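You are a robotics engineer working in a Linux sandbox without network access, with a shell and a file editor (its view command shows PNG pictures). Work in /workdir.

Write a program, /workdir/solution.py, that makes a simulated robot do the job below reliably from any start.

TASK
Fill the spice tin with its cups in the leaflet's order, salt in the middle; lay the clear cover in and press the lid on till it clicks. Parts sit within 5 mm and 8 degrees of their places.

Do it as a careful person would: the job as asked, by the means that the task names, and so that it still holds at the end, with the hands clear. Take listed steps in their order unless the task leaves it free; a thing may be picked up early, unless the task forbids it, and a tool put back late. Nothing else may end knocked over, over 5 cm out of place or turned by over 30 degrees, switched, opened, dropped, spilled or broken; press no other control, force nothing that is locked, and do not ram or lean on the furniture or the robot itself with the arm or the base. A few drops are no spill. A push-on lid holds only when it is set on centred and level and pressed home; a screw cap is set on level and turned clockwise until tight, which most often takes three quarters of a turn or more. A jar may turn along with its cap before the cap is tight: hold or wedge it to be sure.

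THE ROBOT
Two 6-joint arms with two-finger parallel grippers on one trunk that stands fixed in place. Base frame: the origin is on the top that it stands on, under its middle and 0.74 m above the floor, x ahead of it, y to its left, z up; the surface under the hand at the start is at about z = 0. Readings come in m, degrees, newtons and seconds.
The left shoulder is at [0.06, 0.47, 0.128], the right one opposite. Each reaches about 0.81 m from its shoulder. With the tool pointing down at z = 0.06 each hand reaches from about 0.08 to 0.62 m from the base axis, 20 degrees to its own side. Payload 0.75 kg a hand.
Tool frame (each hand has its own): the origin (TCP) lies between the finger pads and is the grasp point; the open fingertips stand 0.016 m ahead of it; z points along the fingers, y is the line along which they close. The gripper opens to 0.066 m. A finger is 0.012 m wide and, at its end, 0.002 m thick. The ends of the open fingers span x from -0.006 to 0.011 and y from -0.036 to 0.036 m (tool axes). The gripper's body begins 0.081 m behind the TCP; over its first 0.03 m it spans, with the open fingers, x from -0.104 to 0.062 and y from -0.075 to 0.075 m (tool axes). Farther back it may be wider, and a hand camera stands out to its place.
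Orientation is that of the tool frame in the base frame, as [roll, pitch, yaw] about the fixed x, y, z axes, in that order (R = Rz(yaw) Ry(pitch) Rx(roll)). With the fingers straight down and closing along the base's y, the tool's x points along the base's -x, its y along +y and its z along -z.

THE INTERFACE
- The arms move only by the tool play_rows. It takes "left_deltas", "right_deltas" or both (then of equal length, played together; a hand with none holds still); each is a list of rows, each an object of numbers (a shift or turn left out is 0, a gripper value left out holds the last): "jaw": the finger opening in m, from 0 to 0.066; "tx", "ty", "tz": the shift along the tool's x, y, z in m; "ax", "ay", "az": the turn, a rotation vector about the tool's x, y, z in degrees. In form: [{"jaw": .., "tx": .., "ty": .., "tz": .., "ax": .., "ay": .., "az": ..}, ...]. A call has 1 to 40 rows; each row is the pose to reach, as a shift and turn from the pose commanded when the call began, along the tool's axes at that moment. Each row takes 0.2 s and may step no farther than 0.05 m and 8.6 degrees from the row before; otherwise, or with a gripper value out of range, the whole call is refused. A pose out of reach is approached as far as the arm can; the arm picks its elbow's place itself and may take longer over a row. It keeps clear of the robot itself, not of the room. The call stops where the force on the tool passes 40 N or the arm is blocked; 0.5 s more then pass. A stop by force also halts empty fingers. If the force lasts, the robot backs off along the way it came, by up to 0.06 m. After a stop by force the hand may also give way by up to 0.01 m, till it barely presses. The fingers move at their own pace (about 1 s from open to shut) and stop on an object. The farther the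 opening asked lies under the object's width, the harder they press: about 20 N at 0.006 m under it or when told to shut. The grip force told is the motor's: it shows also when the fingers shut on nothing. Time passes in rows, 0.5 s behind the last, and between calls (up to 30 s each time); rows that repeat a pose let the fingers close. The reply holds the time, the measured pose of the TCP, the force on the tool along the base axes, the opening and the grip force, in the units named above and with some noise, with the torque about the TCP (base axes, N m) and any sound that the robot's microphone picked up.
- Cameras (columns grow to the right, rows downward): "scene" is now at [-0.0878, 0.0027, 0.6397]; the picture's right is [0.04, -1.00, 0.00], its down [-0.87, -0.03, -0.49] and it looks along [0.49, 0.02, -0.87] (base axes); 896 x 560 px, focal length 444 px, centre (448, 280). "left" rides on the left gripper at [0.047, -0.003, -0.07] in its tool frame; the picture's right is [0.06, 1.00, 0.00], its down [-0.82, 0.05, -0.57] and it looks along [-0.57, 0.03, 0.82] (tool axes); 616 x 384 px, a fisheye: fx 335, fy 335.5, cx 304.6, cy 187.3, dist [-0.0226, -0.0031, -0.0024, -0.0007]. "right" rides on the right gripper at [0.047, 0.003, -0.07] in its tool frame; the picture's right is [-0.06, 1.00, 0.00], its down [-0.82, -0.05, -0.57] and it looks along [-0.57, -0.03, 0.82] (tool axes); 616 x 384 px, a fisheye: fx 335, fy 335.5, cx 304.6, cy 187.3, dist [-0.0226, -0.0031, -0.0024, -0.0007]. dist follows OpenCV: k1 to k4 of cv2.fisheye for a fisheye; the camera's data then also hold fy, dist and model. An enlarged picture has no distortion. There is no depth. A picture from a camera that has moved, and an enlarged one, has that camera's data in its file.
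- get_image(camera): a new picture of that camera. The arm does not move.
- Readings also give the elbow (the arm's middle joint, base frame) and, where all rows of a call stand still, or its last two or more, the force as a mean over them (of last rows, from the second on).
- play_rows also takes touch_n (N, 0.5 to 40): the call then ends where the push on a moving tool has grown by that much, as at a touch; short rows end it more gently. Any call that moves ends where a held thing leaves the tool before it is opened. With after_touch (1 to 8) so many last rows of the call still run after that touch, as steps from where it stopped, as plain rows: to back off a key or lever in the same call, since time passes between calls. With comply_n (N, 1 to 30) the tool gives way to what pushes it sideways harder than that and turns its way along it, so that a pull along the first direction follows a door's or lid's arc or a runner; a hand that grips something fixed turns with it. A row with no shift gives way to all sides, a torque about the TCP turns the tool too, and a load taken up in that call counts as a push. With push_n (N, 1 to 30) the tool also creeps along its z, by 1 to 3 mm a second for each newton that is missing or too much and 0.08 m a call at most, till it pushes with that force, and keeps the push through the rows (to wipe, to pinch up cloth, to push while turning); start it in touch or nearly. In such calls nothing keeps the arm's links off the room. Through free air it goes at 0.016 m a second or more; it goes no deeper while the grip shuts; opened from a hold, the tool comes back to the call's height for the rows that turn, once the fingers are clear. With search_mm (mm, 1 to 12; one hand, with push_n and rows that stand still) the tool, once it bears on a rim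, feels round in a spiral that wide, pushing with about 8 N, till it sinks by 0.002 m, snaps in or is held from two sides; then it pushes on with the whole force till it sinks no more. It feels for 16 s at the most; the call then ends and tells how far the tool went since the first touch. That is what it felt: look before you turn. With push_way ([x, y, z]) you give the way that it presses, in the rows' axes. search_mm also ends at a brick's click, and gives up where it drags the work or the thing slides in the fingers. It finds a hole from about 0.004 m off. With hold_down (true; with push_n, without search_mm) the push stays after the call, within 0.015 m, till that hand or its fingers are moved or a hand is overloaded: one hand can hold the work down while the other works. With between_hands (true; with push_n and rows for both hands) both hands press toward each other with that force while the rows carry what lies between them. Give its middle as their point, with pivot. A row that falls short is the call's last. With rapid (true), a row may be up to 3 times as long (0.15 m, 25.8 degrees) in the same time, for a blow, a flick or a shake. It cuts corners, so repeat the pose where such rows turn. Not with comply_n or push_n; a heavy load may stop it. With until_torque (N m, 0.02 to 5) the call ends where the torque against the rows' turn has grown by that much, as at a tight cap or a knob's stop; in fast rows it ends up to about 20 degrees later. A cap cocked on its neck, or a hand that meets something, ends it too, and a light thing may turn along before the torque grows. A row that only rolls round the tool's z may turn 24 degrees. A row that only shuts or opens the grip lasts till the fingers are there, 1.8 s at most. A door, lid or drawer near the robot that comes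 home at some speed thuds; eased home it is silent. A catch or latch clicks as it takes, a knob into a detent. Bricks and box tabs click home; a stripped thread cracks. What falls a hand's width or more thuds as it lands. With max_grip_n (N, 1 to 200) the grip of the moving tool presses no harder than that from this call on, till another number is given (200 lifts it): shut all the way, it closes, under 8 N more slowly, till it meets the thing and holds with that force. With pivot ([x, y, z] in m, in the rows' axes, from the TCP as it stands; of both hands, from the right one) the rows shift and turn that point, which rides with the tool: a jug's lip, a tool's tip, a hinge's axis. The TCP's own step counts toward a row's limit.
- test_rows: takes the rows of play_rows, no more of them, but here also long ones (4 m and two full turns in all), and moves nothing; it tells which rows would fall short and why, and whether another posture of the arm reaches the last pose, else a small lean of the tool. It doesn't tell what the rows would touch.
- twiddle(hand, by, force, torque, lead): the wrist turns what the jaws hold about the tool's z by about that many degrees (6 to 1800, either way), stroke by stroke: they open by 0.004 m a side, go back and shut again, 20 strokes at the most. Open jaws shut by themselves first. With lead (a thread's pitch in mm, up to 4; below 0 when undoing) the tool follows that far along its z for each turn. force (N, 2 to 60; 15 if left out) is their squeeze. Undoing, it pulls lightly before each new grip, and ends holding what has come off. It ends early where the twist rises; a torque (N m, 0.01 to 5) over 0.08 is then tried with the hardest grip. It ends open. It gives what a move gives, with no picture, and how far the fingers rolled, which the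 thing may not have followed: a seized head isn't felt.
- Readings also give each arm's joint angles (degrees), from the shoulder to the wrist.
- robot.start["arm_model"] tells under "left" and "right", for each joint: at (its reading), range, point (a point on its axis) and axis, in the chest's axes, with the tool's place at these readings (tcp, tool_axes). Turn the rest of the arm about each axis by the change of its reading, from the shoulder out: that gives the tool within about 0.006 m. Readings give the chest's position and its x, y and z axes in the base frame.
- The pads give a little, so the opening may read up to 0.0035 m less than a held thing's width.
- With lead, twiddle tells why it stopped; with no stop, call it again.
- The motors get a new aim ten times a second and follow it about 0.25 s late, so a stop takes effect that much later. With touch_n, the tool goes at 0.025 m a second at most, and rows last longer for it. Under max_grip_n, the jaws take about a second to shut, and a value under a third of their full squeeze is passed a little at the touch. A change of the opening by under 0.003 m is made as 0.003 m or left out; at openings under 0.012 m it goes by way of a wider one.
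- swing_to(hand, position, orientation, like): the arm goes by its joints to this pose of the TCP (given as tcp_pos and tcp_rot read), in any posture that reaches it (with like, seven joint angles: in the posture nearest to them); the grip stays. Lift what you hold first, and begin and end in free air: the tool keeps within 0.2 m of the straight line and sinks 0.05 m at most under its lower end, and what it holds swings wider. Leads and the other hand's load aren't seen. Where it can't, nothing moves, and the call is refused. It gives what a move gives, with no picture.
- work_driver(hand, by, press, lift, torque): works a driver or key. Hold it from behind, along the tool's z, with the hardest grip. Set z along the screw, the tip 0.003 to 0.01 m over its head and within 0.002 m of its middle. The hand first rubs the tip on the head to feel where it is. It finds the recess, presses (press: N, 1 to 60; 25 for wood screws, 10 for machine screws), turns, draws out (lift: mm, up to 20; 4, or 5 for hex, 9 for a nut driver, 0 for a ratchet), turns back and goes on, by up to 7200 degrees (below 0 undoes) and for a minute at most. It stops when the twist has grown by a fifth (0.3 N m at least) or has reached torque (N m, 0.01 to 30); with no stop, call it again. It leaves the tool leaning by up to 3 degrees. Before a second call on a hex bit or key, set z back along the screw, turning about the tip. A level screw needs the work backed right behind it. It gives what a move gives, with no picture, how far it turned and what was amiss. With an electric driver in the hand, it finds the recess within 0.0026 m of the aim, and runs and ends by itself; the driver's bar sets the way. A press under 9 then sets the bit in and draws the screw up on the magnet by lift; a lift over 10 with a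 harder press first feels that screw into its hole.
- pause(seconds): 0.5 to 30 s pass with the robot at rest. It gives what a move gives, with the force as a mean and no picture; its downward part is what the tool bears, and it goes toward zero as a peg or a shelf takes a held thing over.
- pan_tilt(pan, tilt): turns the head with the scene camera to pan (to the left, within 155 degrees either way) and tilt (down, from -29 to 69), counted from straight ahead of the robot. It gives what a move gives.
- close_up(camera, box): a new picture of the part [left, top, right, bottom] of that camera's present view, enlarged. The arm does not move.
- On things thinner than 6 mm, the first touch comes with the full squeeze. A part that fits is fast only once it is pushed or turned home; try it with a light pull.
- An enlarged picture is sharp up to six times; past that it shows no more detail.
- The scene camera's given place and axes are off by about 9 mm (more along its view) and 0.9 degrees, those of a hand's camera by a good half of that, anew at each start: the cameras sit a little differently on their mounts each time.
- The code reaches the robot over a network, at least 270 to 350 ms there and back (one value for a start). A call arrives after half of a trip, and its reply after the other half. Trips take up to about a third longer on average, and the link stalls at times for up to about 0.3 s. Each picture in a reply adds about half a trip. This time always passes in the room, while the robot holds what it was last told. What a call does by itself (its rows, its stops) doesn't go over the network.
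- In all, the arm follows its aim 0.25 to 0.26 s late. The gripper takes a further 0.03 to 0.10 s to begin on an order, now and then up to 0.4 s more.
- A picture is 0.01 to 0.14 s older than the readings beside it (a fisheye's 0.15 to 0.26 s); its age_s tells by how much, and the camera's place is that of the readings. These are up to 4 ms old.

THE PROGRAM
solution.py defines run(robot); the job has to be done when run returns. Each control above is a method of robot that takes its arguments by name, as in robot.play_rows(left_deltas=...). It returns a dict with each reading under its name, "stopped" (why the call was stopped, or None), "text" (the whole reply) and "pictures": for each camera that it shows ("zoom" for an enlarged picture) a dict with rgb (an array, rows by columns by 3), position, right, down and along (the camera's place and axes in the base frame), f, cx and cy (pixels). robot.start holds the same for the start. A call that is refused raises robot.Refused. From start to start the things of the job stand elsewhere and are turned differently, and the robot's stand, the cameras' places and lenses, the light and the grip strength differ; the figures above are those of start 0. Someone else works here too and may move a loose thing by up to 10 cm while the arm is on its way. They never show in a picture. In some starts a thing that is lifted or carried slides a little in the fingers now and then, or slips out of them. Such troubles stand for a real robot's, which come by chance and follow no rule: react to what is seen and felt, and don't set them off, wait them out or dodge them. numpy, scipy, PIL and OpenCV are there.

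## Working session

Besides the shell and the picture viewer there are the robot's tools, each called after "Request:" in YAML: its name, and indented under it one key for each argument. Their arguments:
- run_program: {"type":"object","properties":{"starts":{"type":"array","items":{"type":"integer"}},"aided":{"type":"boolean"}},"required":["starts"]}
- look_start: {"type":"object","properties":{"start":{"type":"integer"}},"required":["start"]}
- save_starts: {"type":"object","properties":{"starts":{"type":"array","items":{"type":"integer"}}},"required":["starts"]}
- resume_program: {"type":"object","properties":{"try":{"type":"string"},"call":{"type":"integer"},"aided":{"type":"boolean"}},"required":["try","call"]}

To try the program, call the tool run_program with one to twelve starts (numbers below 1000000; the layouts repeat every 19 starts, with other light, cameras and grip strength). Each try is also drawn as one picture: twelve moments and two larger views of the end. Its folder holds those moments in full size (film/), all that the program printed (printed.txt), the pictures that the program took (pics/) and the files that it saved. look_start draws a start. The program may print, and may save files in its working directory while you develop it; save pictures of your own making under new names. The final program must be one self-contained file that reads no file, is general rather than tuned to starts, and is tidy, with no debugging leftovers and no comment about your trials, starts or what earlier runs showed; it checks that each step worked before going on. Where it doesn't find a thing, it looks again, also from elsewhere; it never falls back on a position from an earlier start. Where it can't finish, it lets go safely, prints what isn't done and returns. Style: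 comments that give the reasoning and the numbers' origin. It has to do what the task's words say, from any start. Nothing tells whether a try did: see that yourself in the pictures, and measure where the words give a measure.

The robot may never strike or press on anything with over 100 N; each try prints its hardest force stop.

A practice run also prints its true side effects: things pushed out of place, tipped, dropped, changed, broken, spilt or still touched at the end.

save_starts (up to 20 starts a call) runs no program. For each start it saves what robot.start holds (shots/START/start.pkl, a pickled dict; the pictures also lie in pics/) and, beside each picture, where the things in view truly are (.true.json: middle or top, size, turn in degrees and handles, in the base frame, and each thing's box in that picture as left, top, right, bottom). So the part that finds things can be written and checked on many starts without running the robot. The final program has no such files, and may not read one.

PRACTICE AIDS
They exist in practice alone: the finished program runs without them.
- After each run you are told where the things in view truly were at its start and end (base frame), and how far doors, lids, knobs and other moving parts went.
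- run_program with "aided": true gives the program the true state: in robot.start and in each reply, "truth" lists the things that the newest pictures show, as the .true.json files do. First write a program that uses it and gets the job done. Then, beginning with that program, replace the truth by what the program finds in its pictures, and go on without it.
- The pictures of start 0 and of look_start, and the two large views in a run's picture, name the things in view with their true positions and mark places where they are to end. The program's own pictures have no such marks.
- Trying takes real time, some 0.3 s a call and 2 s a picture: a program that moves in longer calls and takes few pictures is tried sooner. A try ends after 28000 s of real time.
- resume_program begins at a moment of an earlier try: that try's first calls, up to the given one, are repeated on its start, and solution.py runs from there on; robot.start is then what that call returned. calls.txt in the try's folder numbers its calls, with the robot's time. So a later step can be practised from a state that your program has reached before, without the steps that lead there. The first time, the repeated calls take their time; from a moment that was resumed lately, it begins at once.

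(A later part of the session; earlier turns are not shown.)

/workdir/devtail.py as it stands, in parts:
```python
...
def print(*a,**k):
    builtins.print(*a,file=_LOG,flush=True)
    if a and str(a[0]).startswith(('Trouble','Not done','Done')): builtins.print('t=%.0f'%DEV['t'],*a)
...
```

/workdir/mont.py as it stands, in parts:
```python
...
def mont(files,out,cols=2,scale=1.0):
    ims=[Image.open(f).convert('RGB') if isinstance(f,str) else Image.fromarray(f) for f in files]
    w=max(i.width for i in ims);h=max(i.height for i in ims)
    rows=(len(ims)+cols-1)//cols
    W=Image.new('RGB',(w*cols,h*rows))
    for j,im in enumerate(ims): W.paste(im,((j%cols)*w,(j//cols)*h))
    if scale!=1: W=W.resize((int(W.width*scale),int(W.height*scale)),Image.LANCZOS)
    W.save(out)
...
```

```bash
cd /workdir; cat devtail.py tail_job.py tail_drop.py; cat dev.py; cat tf.py; cat t3.py
```

```text
# ======== development only
import pickle, time, traceback
np.set_printoptions(precision=4,suppress=True,linewidth=220)
import builtins
_LOG=open('log.txt','w')
def print(*a,**k):
    builtins.print(*a,file=_LOG,flush=True)
    if a and str(a[0]).startswith(('Trouble','Not done','Done')): builtins.print('t=%.0f'%DEV['t'],*a)
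DEV=dict(n=0,fits=[],truth={},calls=[],t=0)
class Proxy:
    def __init__(s,robot): s.r=robot; s.start=robot.start; s.Refused=robot.Refused; s.note(robot.start)
    def note(s,rep):
        for t in rep.get('truth') or []: DEV['truth'][t['name']]=t
        for k,p in (rep.get('pictures') or {}).items(): p['tag']='%03d_%s'%(DEV['n']+sum(c[1]=='pan_tilt' for c in DEV['calls']),k)
        DEV['t']=rep.get('t',DEV['t'])
    def __getattr__(s,name):
        f=getattr(s.r,name)
        def g(**kw):
            DEV['n']+=1; rep=f(**kw); s.note(rep)
            DEV['calls'].append((DEV['n'],name,kw,{k:v for k,v in rep.items() if k!='pictures'}))
            if name=='play_rows':
                extra=[l for l in rep['text'].split('\n') if not l.startswith(('t:','left_','right_','chest','head','left joints','right joints'))]
                if extra: print('   [%d]'%DEV['n'],' / '.join(extra)[:300])
            return rep
        return g
_vi=View.__init__
def _init(s,picture,place): _vi(s,picture,place); s.tag=picture.get('tag')
View.__init__=_init
_fit=fit
def fit(view,outline,pivot,doubt,reach,axes=np.eye(3),**k):
    m,q=_fit(view,outline,pivot,doubt,reach,axes,**k)
    import sys
    fr=sys._getframe(1); who=fr.f_code.co_name+'<'+fr.f_back.f_code.co_name
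    if 'search' not in who:
        DEV['fits'].append(dict(tag=view.tag,who=who,place=view.place.copy(),mask=np.packbits(np.isnan(view.image[...,0])),outline=(outline.points,outline.along,outline.half),pivot=pivot,doubt=doubt,reach=reach,axes=axes,motion=m,q=q))
        print('   fit',view.tag,who,'q %.2f'%q,'shift',np.round((apply(m,pivot)-pivot)*1e3,1),'turn',np.round(turn_of(m),1))
    return m,q
_step=Arm.step
def _st(s,T,*a,**k):
    p0=s.pose; _step(s,T,*a,**k); e=(s.pose-T)[:3,3]*1e3; A=spin(s.angles[0],Z)
    print('   step[%d] z %.1f err r,t,z'%(DEV['n'],s.pose[2,3]*1e3),np.round(e@A,1),'rot',np.round(turn_of(s.pose[:3,:3]@T[:3,:3].T)@A,1),'way',s.way[:3],'trim',np.round(s.trim[:3],2),'bend %.0f'%s.angles[2])
Arm.step=_st
def true_rel():
    T=DEV['truth']
    if 'round spice tin' not in T: return
    c=np.array(T['round spice tin']['centre']); out=['tin %s'%c]
    for n,t in T.items():
        d=np.array(t.get('centre',[9,9,9]))-c
        if norm(d[:2])<0.09 and 'round' not in n and 'board' not in n: out.append('%s r%.0f a%.1f z%.0f t%s'%(n[:4],norm(d[:2])*1e3,heading_of(d),t['centre'][2]*1e3,t.get('tilt')))
    print('   TRUE',' | '.join(out))
def dev_run(f,robot):
    try: f(Proxy(robot))
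    except Exception: print(traceback.format_exc()); builtins.print(traceback.format_exc()[-400:])
    finally: pickle.dump(DEV,open("dev.pkl","wb"))

_so=solve_offsets
def solve_offsets(a,tin,s):
    m=_so(a,tin,s); print('CAL',a.side,len(s),'miss %.1f'%(m*1e3),a.offsets.round(1),(a.shift*1e3).round(1),((a.mount-a.given_mount)[:3,3]*1e3).round(1),turn_of(inverse(a.given_mount)@a.mount).round(1)); return m
_ch=Job.check_hold
def _c(s,arm,name):
    v=_ch(s,arm,name); print('   held',name,(arm.held.top*1e3).round(1),'axis',np.degrees(arm.held.axis[:2]).round(1),'op',arm.opening); return v
Job.check_hold=_c
_ct=Scene.check_tin
def _t(s,*a):
    names=s.names_in_tin(); r=_ct(s,*a); true_rel(); print('   SEEN',' | '.join('%s r%.1f a%.1f z%.1f t%.0f'%(n[:4],norm((s.parts[n].top-s.tin.top)[:2])*1e3,heading_of(s.parts[n].top-s.tin.top),s.parts[n].top[2]*1e3,between(s.parts[n].axis,Z)) for n in names)); return r
Scene.check_tin=_t
_run=run
def run(robot): dev_run(_run,robot)
def _go(robot):
    job=Job(robot)
    for arm in job.arms: arm.swing_to_rest()
    job.look_round()
    for arm in job.arms:
        calibrate(arm, job.scene.tin); arm.travel(arm.rest_pose())
    rng=np.random.default_rng(int(abs(robot.start['left_tcp_pos'][0])*1e4))
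    for k,name in enumerate(ORDER):
      try:
        if k<1: job.put_cup(name); continue
        part=job.scene.parts[name]
        r=[0,0.072,0.095,0.084,0.105,0.09,0.03][k]
        place=Part(CUP,job.scene.tin.top*[1,1,0]+r*toward(ORDER[name])+[0,0,0.14],Z)
        goal=job.stop(name,place); goal.above=place
        move=plan_move(job.arms,job.stop(name,part),goal)
        job.pick(move,name); arm=move.arm
        _,h,_=goal.best(arm,arm.held)
        arm.travel(hand_for(place,arm.held,h))
        job.release(arm,WIDE_OPEN)
        v=job.scene.close_up_of(job.scene.tin,0.1)
        print('DROP',name,r,v.tag,DEV['truth'].get(name+' cup'))
        DEV.setdefault('views',[]).append((v.tag,v.place,name,dict(DEV['truth']),job.scene.tin.top))
      except Trouble as t:
        print('Trouble',t)
        for arm in job.arms:
            arm.set_jaw(WIDE_OPEN); arm.held=None; job.withdraw(arm)
def run(robot): dev_run(_go,robot)
import json,glob,sys,time,pickle,os
from PIL import Image
for f in sorted(glob.glob('/workdir/src/p[0-9]*.py')): exec(compile(open(f).read(),f,'exec'))
from mont import mont
np.set_printoptions(precision=4,suppress=True,linewidth=200)
def loadpic(f):
    p=json.load(open(f.replace('.png','.json'))); p={k:(np.array(v) if isinstance(v,list) else v) for k,v in p.items()}
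    p['rgb']=np.array(Image.open(f).convert('RGB')); return p
def truth_of(s):
    T={}
    for f in glob.glob(f'/workdir/shots/{s%19}/pics/*.true.json'):
        for t in json.load(open(f))['things']: T[t['name']]=t
    return T
def draw(view,outl,img=None,col=(0,255,0)):
    img=np.nan_to_num(view.image).astype(np.uint8) if img is None else img
    for sg in (-1,1):
        for u in view.project(outl.points+sg*outl.half):
            if 0<=u[0]<img.shape[1]-1 and 0<=u[1]<img.shape[0]-1: img[int(round(u[1])),int(round(u[0]))]=col
    return img
def picfile(run,tag):
    D=pickle.load(open(f'{run}/dev.pkl','rb')); fs=sorted(f for f in glob.glob(f'{run}/pics/*.png') if not os.path.basename(f).startswith('000'))
    tags=['%03d'%(c[0]+sum(d[1]=='pan_tilt' for d in D['calls'][:c[0]])) for c in D['calls'] if c[1] in('get_image','close_up')]
    return fs[tags.index(tag[:3])]
def replay(run,i,show=True):
    D=pickle.load(open(f'{run}/dev.pkl','rb')) if isinstance(run,str) else run
    F=D['fits'][i]; p=loadpic(picfile(run,F['tag'])); v=View(p,F['place'])
    m=np.unpackbits(F['mask'])[:v.image[...,0].size].reshape(v.image.shape[:2])>0
    raw=p['rgb'].copy(); raw[m]=raw[m]//2+[60,0,60]; v.image[m]=np.nan
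    O=Outline(*F['outline']); img=draw(v,O,raw,(255,0,0)); img=draw(v,O.moved(F['motion']),img)
    return v,O,F,img
def fits(run,tag):
    D=pickle.load(open(f'{run}/dev.pkl','rb')); return [i for i,F in enumerate(D['fits']) if F['tag'].startswith(tag)]
def show(run,tags,cols=2,scale=1.0):
    ims=[]
    for t in tags:
        img=None
        for i in fits(run,t):
            v,O,F,im=replay(run,i)
            img=im if img is None else draw(v,O.moved(F['motion']),img)
        ims.append(img if img is not None else picfile(run,t))
    mont(ims,'pics/a.png',cols,scale)
from dev import *
# fallen-cup search on the drop pictures
ims=[]; cases=[]
def tp(t): return Part(CUP,np.array(t['centre'])+0.019*Z,Z)
for r in sorted(glob.glob('runs/019*')):
    D=pickle.load(open(r+'/dev.pkl','rb')); others=[]; off=None
    for tag,place,name,T,tintop in D['views']:
        p=loadpic(picfile(r,tag)); v=View(p,place); tin=Part(TIN,tintop,Z)
        off=tintop-np.array(T['round spice tin']['centre'])-0.031*Z
        t=T[name+' cup']
        std=[tp(T[n+' cup']).moved(pose(off)) for n in SPICES if n!=name and T[n+' cup']['tilt']==0]
        for o in std+others: v.mask(*o.opaque())
        v.mask(*tin.opaque())
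        if t['tilt']==0 or norm((np.array(t['centre'])+off-tintop)[:2])>0.16: continue
        t0=time.time(); q,c=search_fallen(v,CUP,tintop-0.14,tintop+0.14,tin,std+others)
        e=(c.middle-off-t['centre'])*1e3
        print(r[-6:],name,'q %.2f'%q,'err',e.round(1),'tilt %.0f true %d'%(c.tilt,t['tilt']),'head %.0f'%heading_of(c.axis),'%.1fs'%(time.time()-t0))
        others.append(c); cases.append((picfile(r,tag),place,c,tin,name))
        img=draw(v,c.outline_from(v.eye),p['rgb'].copy()); u=v.project(c.middle).astype(int)
        img=np.pad(img,((120,120),(120,120),(0,0)))[u[1]+30:u[1]+210,u[0]+30:u[0]+210]; ims.append(img)
pickle.dump([(f,pl,c.top,c.axis,t.top,n) for f,pl,c,t,n in cases],open('cases.pkl','wb'))
mont(ims,'pics/a.png',4,1.8)
from dev import *
# planner over the 19 layouts with true positions
st=pickle.load(open('shots/0/start.pkl','rb'))
class R: start=st
job=Job(R)
for s in range(19):
    T=truth_of(s); P={}
    def mk(n,sh):
        c=np.array(T[n]['centre']); ax=turn(-T[n].get('tilt',0)*Y)@Z
        return Part(sh,c+ax*sh.height/2,ax)
    for n in ORDER: P[n]=mk(n+' cup',CUP)
    tin=P['tin']=mk('round spice tin',TIN); P['cover']=mk('clear cover',COVER); P['lid']=mk('spice tin lid',LID)
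    b=T.get('dark wooden board') or dict(centre=[tin.top[0],0,0],yaw=-90); board=pose(np.r_[b['centre'][:2],0],spin(b['yaw']+90,Z))
    job.scene.parts=P; job.scene.board=board
    out=[]; t0=time.time()
    for n in list(ORDER)+['cover','lid']:
        if n=='cover': g=Part(COVER, job.scene.seat(None).top + COVER.height * Z, Z); dr=(0,)
        elif n=='lid': g=Part(LID, tin.top + (LID.height - LID_SKIRT) * Z, Z); dr=(0,)
        else: g=job.scene.room_at(ORDER[n],n); dr=(0,.004,.008)
        goal=job.stop(n,g,dr)
        m=plan_move(job.arms,job.stop(n,P[n]),goal); P[n]=g
        d=goal.best(m.arm,m.grip.holding(g.shape))[2]
        out.append('%s%3d%s%4.1f%s'%(m.arm.side[0],m.grip.lean,'+' if m.grip.ahead else ' ',m.cost,' v'[int(d>0)]) if np.isfinite(m.cost) else '    -     ')
    print('%2d'%s,'|'.join(out),'%.1fs'%(time.time()-t0))
```

View /workdir/start0/pics/000_scene.png

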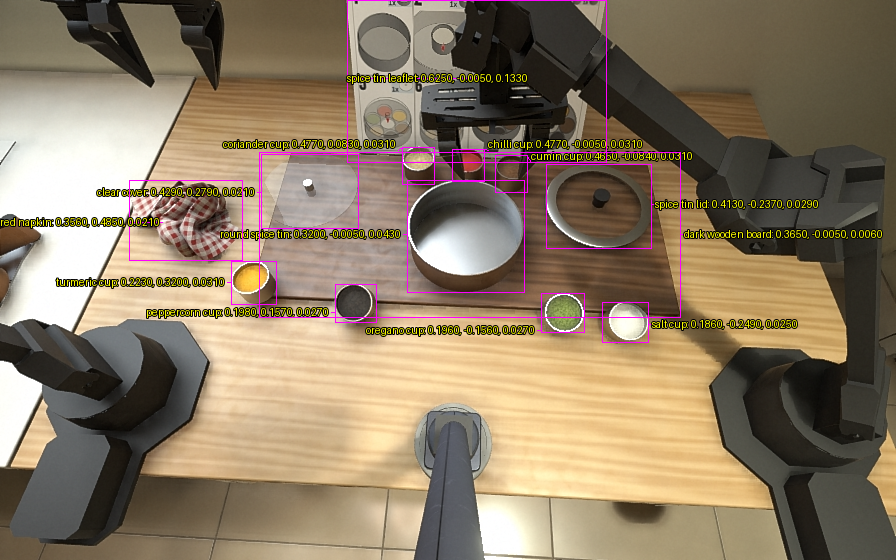

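```bash
cd /workdir && ls runs; ls runs/009_start0/pics | tail -5; rm -f pics/a.png; python -c "
from dev import *
fs=[sorted(glob.glob(f'runs/009_start{k}/pics/*zoom.png'))[-1] for k in range(2)]
print(fs)
mont(fs,'pics/a.png',2,1.0)
"; cat mont.py ed.py t6.py t7.py
```

```text
002_start0
003_start0
004_start10
005_start0
006_start0
007_start17
007_start9
008_start17
009_start0
009_start1
009_start2
009_start3
010_start0
011_start0
012_start1
013_start1
014_start0
015_start0
016_start0
017_start0
018_start1
018_start2
018_start3
019_start3
019_start4
020_start10
020_start11
020_start13
020_start15
020_start16
020_start18
020_start4
020_start5
020_start6
020_start7
020_start8
020_start9
021_start10
022_start5
010_zoom.png
013_zoom.json
013_zoom.png
015_zoom.json
015_zoom.png
['runs/009_start0/pics/015_zoom.png', 'runs/009_start1/pics/010_zoom.png']
import sys
from PIL import Image
def mont(files,out,cols=2,scale=1.0):
    ims=[Image.open(f).convert('RGB') if isinstance(f,str) else Image.fromarray(f) for f in files]
    w=max(i.width for i in ims);h=max(i.height for i in ims)
    rows=(len(ims)+cols-1)//cols
    W=Image.new('RGB',(w*cols,h*rows))
    for j,im in enumerate(ims): W.paste(im,((j%cols)*w,(j//cols)*h))
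    if scale!=1: W=W.resize((int(W.width*scale),int(W.height*scale)),Image.LANCZOS)
    W.save(out)
if __name__=='__main__':
    mont(sys.argv[4:],sys.argv[1],int(sys.argv[2]),float(sys.argv[3]))

def scatter(x,y,c=None,title='',size=(560,360),xl=None,yl=None):
    import numpy as np, cv2
    W,H=size; im=np.full((H,W,3),255,np.uint8); xl=xl or (x.min(),x.max()); yl=yl or (y.min(),y.max())
    fx=lambda v:int(40+(v-xl[0])/(xl[1]-xl[0]+1e-9)*(W-50)); fy=lambda v:int(H-25-(v-yl[0])/(yl[1]-yl[0]+1e-9)*(H-50))
    def ticks(a,b):
        s=10**np.floor(np.log10((b-a+1e-9)/3)); s*=[1,1,2,2,2,5,5,5,5,5,5][int((b-a)/3/s)]; return np.arange(np.ceil(a/s)*s,b+1e-9,s)
    for t in ticks(*xl): cv2.line(im,(fx(t),20),(fx(t),H-25),(200,)*3); cv2.putText(im,'%g'%round(t,4),(fx(t)-10,H-8),0,0.4,(0,0,0))
    for t in ticks(*yl): cv2.line(im,(40,fy(t)),(W-10,fy(t)),(200,)*3); cv2.putText(im,'%g'%round(t,4),(2,fy(t)+4),0,0.4,(0,0,0))
    c=np.zeros(len(x)) if c is None else (c-c.min())/(np.ptp(c)+1e-9)
    for a,b,k in zip(x,y,c): cv2.circle(im,(fx(a),fy(b)),2,(int(255*k),0,int(255*(1-k))),-1)
    cv2.putText(im,title,(45,14),0,0.45,(0,0,0)); return im

def edit(f,*pairs):
    s=open(f).read()
    for a,b in pairs:
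        assert s.count(a)==1,(f,s.count(a),a)
        s=s.replace(a,b)
    open(f,'w').write(s)
def cut(f,a,b,new):
    s=open(f).read(); i=s.index(a); j=s.index(b,i) if b else len(s)
    open(f,'w').write(s[:i]+new+s[j:])
P1,P2,P3,P4,P5,P6=('src/p%s.py'%n for n in('1_base','2_vision','3_arm','4_plan','5_scene','6_job'))
exec(open('dev.py').read())
run=sorted(glob.glob('runs/'+sys.argv[1]+'*'))[0]
show(run,sys.argv[2:],2 if len(sys.argv)<7 else 3,1.3 if len(sys.argv)<7 else 1)
exec(open('dev.py').read())
for run in sys.argv[1:]:
    run=sorted(glob.glob('runs/'+run+'*'))[0]
    D=pickle.load(open(run+'/dev.pkl','rb'))
    for i,F in enumerate(D['fits']):
        if 'genexpr' in F['who'] or 'fit_in' in F['who']: continue
        v,O,F,img=replay(run,i); k={}
        if 'find_mount' in F['who']:
            cs=[c for c in D['calls'] if c[1]=='get_image' and c[2]['camera'] in F['tag']][:6]
            ps=[loadpic(picfile(run,'%03d'%(c[0]+1))) for c in cs]
            v=View({**ps[0],'rgb':np.max([p['rgb'] for p in ps],0)},F['place']); k=dict(rivals=10)
        if 'check_hold' in F['who']: v=View(loadpic(picfile(run,F['tag'])),F['place'])
        t0=time.time(); m,q=fit(v,O,F['pivot'],F['doubt'],F['reach'],F['axes'],**k); dt=time.time()-t0
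        d=(apply(m,F['pivot'])-apply(F['motion'],F['pivot']))*1e3
        if norm(d)>0.5 or k: print(F['tag'],F['who'],'q %.2f -> %.2f'%(F['q'],q),'shift',((apply(m,F['pivot'])-F['pivot'])*1e3).round(1),'change',d.round(1),'%.2fs'%dt)
```

View /workdir/pics/a.png

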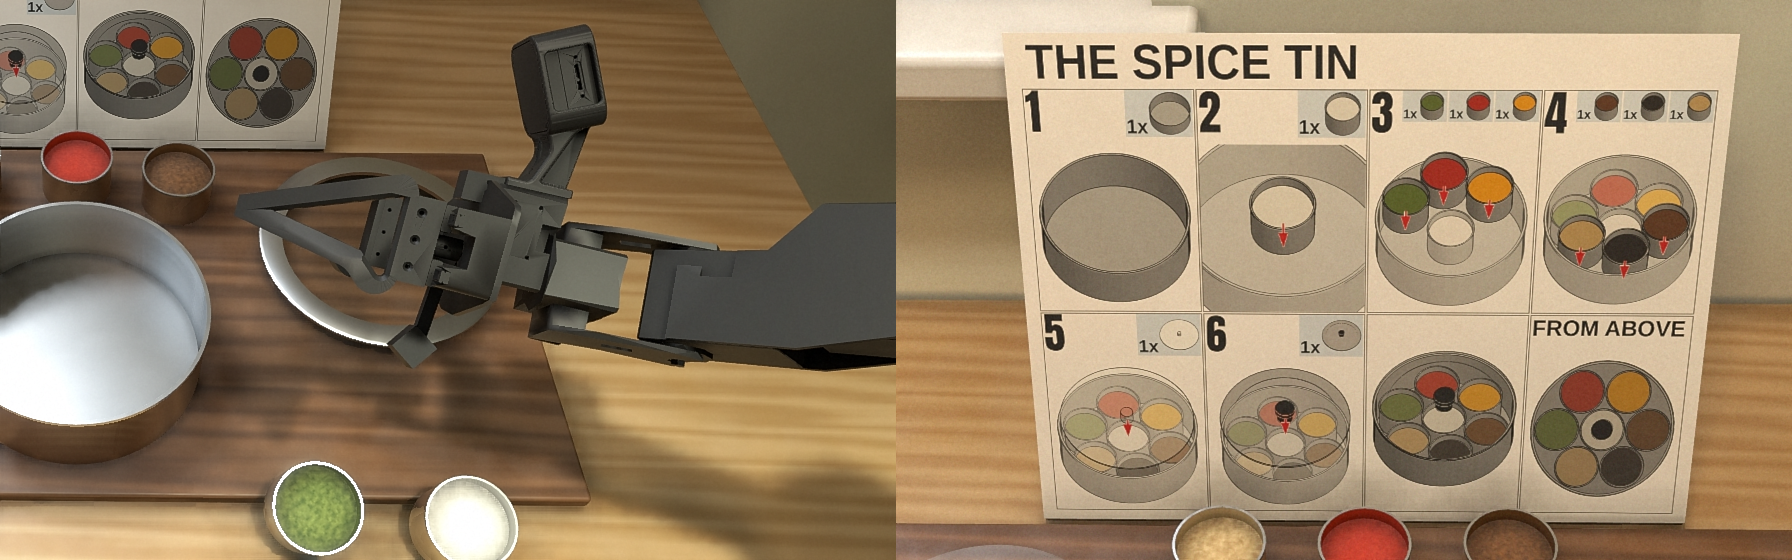

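```bash
cd /workdir && cp -r src old/src_023pre && python - <<'E'
import pickle
D=pickle.load(open('runs/020_start4/dev.pkl','rb'))
for c in D['calls'][:2]: print(c[1],c[2]); print(c[3]['text'][:900])
print(D['truth']['salt cup'], D['truth']['spice tin leaflet'])
D=pickle.load(open('runs/020_start10/dev.pkl','rb')); print(D['truth']['oregano cup'])
D=pickle.load(open('runs/018_start2/dev.pkl','rb')); print(D['truth']['cumin cup'])
E
grep -n "stopped\|heard" runs/020_start10/log.txt | head; cat tail_survey.py
```

```text
swing_to {'hand': 'left', 'position': [0.3099, 0.4699, 0.21], 'orientation': [180.0, 1.2722218725854067e-14, 180.0]}
t: 1.9
left_tcp_pos: [0.3105, 0.4689, 0.2064]
left_tcp_rot: [179.9, -1.1, 179.9]
left_ft_force: [2.6, -0.4, 1.1]
left_moment: [0.0, 0.08, 0.01]
left_opening: 0.0659
left_gripper_force: 0.0
left_joint angles: [0.3, -19.6, 0.0, 114.3, -0.1, 86.4, 0.1]
left_elbow: [0.0147, 0.4699, 0.4309]
right_tcp_pos: [0.3471, -0.0646, 0.2328]
right_tcp_rot: [-179.3, -0.6, -179.7]
right_ft_force: [1.1, 2.3, 0.5]
right_moment: [0.01, 0.03, 0.0]
right_opening: 0.0659
right_gripper_force: 0.0
right_joint angles: [54.7, 32.6, 0.0, 41.2, 0.1, 107.2, 54.3]
right_elbow: [0.183, -0.2968, 0.349]
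chest position: [-0.0001, -0.0001, 0.128]
chest axes: [[1.0, 0.0, 0.0], [0.0, 1.0, 0.0], [0.0, 0.0, 1.0]]
head pan, tilt: [-0.1, 60.5]
swing_to {'hand': 'right', 'position': [0.3099, -0.47009999999999996, 0.21], 'orientation': [180.0, 1.2722218725854067e-14, 180.0]}
t: 4.4
left_tcp_pos: [0.3103, 0.4689, 0.2061]
left_tcp_rot: [179.9, -1.1, 179.9]
left_ft_force: [2.3, 0.5, 1.7]
left_moment: [0.01, 0.08, 0.0]
left_opening: 0.0659
left_gripper_force: 0.1
left_joint angles: [0.3, -19.6, 0.0, 114.4, -0.1, 86.4, 0.1]
left_elbow: [0.0147, 0.4699, 0.4309]
right_tcp_pos: [0.3107, -0.4695, 0.2062]
right_tcp_rot: [-179.9, -0.9, -179.9]
right_ft_force: [1.3, -0.4, 0.8]
right_moment: [-0.07, 0.05, -0.01]
right_opening: 0.0659
right_gripper_force: 0.1
right_joint angles: [0.2, -19.7, 0.0, 114.4, -0.1, 86.2, 0.1]
right_elbow: [0.0149, -0.4701, 0.431]
chest position: [-0.0001, -0.0001, 0.128]
chest axes: [[1.0, -0.0001, 0.0], [0.0001, 1.0, 0.0], [0.0, 0.0, 1.0]]
head pan, tilt: [-0.1, 60.5]
{'name': 'salt cup', 'centre': [0.273, 0.001, 0.035], 'size': [0.057, 0.057, 0.038], 'yaw': 69.0, 'tilt': 0, 'foot_top_z': [0.016, 0.054]} {'name': 'spice tin leaflet', 'centre': [0.575, -0.005, 0.133], 'size': [0.42, 0.193, 0.265], 'yaw': -90.0, 'tilt': 0, 'foot_top_z': [0.0, 0.265]}
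{'name': 'oregano cup', 'centre': [0.136, -0.196, 0.028], 'size': [0.057, 0.057, 0.038], 'yaw': 66.0, 'tilt': 88, 'foot_top_z': [-0.001, 0.057]}
{'name': 'cumin cup', 'centre': [0.311, -0.01, 0.044], 'size': [0.057, 0.057, 0.038], 'yaw': -90.0, 'tilt': 89, 'foot_top_z': [0.004, 0.084]}
76:   [83] stopped in row 6 (right hand): the held thing left the tool; the commanded pose is now the measured one
77:Trouble: the right arm was stopped in row 6 (right hand): the held thing left the tool; the commanded pose is now the measured one
107:   [108] stopped in row 8 (right hand): the held thing left the tool; the commanded pose is now the measured one
108:Trouble: the right arm was stopped in row 8 (right hand): the held thing left the tool; the commanded pose is now the measured one
def main(robot):
    arms=[Arm(robot,s) for s in ('left','right')]
    for a in arms: a.swing_to_rest()
    S=Scene(robot); S.aim(0,57); S.find_tin(); S.find_board(); S.survey()
    S.close_up(apply(S.board,np.array([[0.165,-0.25,0],[0.165,0.25,0],[0.26,0.25,0.27],[0.26,-0.25,0.27]])))
    T=DEV['truth']
    for n,p in S.parts.items():
        t=[v for k,v in T.items() if n in k and (n!='tin' or 'round' in k)][0]
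        print(n,np.round((p.top-p.axis*p.shape.height/2-t['centre'])*1e3),'tilt %.0f/%s'%(between(p.axis,Z),t['tilt']))
    for a in arms:
        calibrate(a,S.tin); print(a.side,a.offsets.round(1),a.shift*1e3,((a.mount-a.given_mount)[:3,3]*1e3).round(1),turn_of(inverse(a.given_mount)@a.mount).round(1))
        a.travel(a.rest_pose())
def run(robot): dev_run(main,robot)
```

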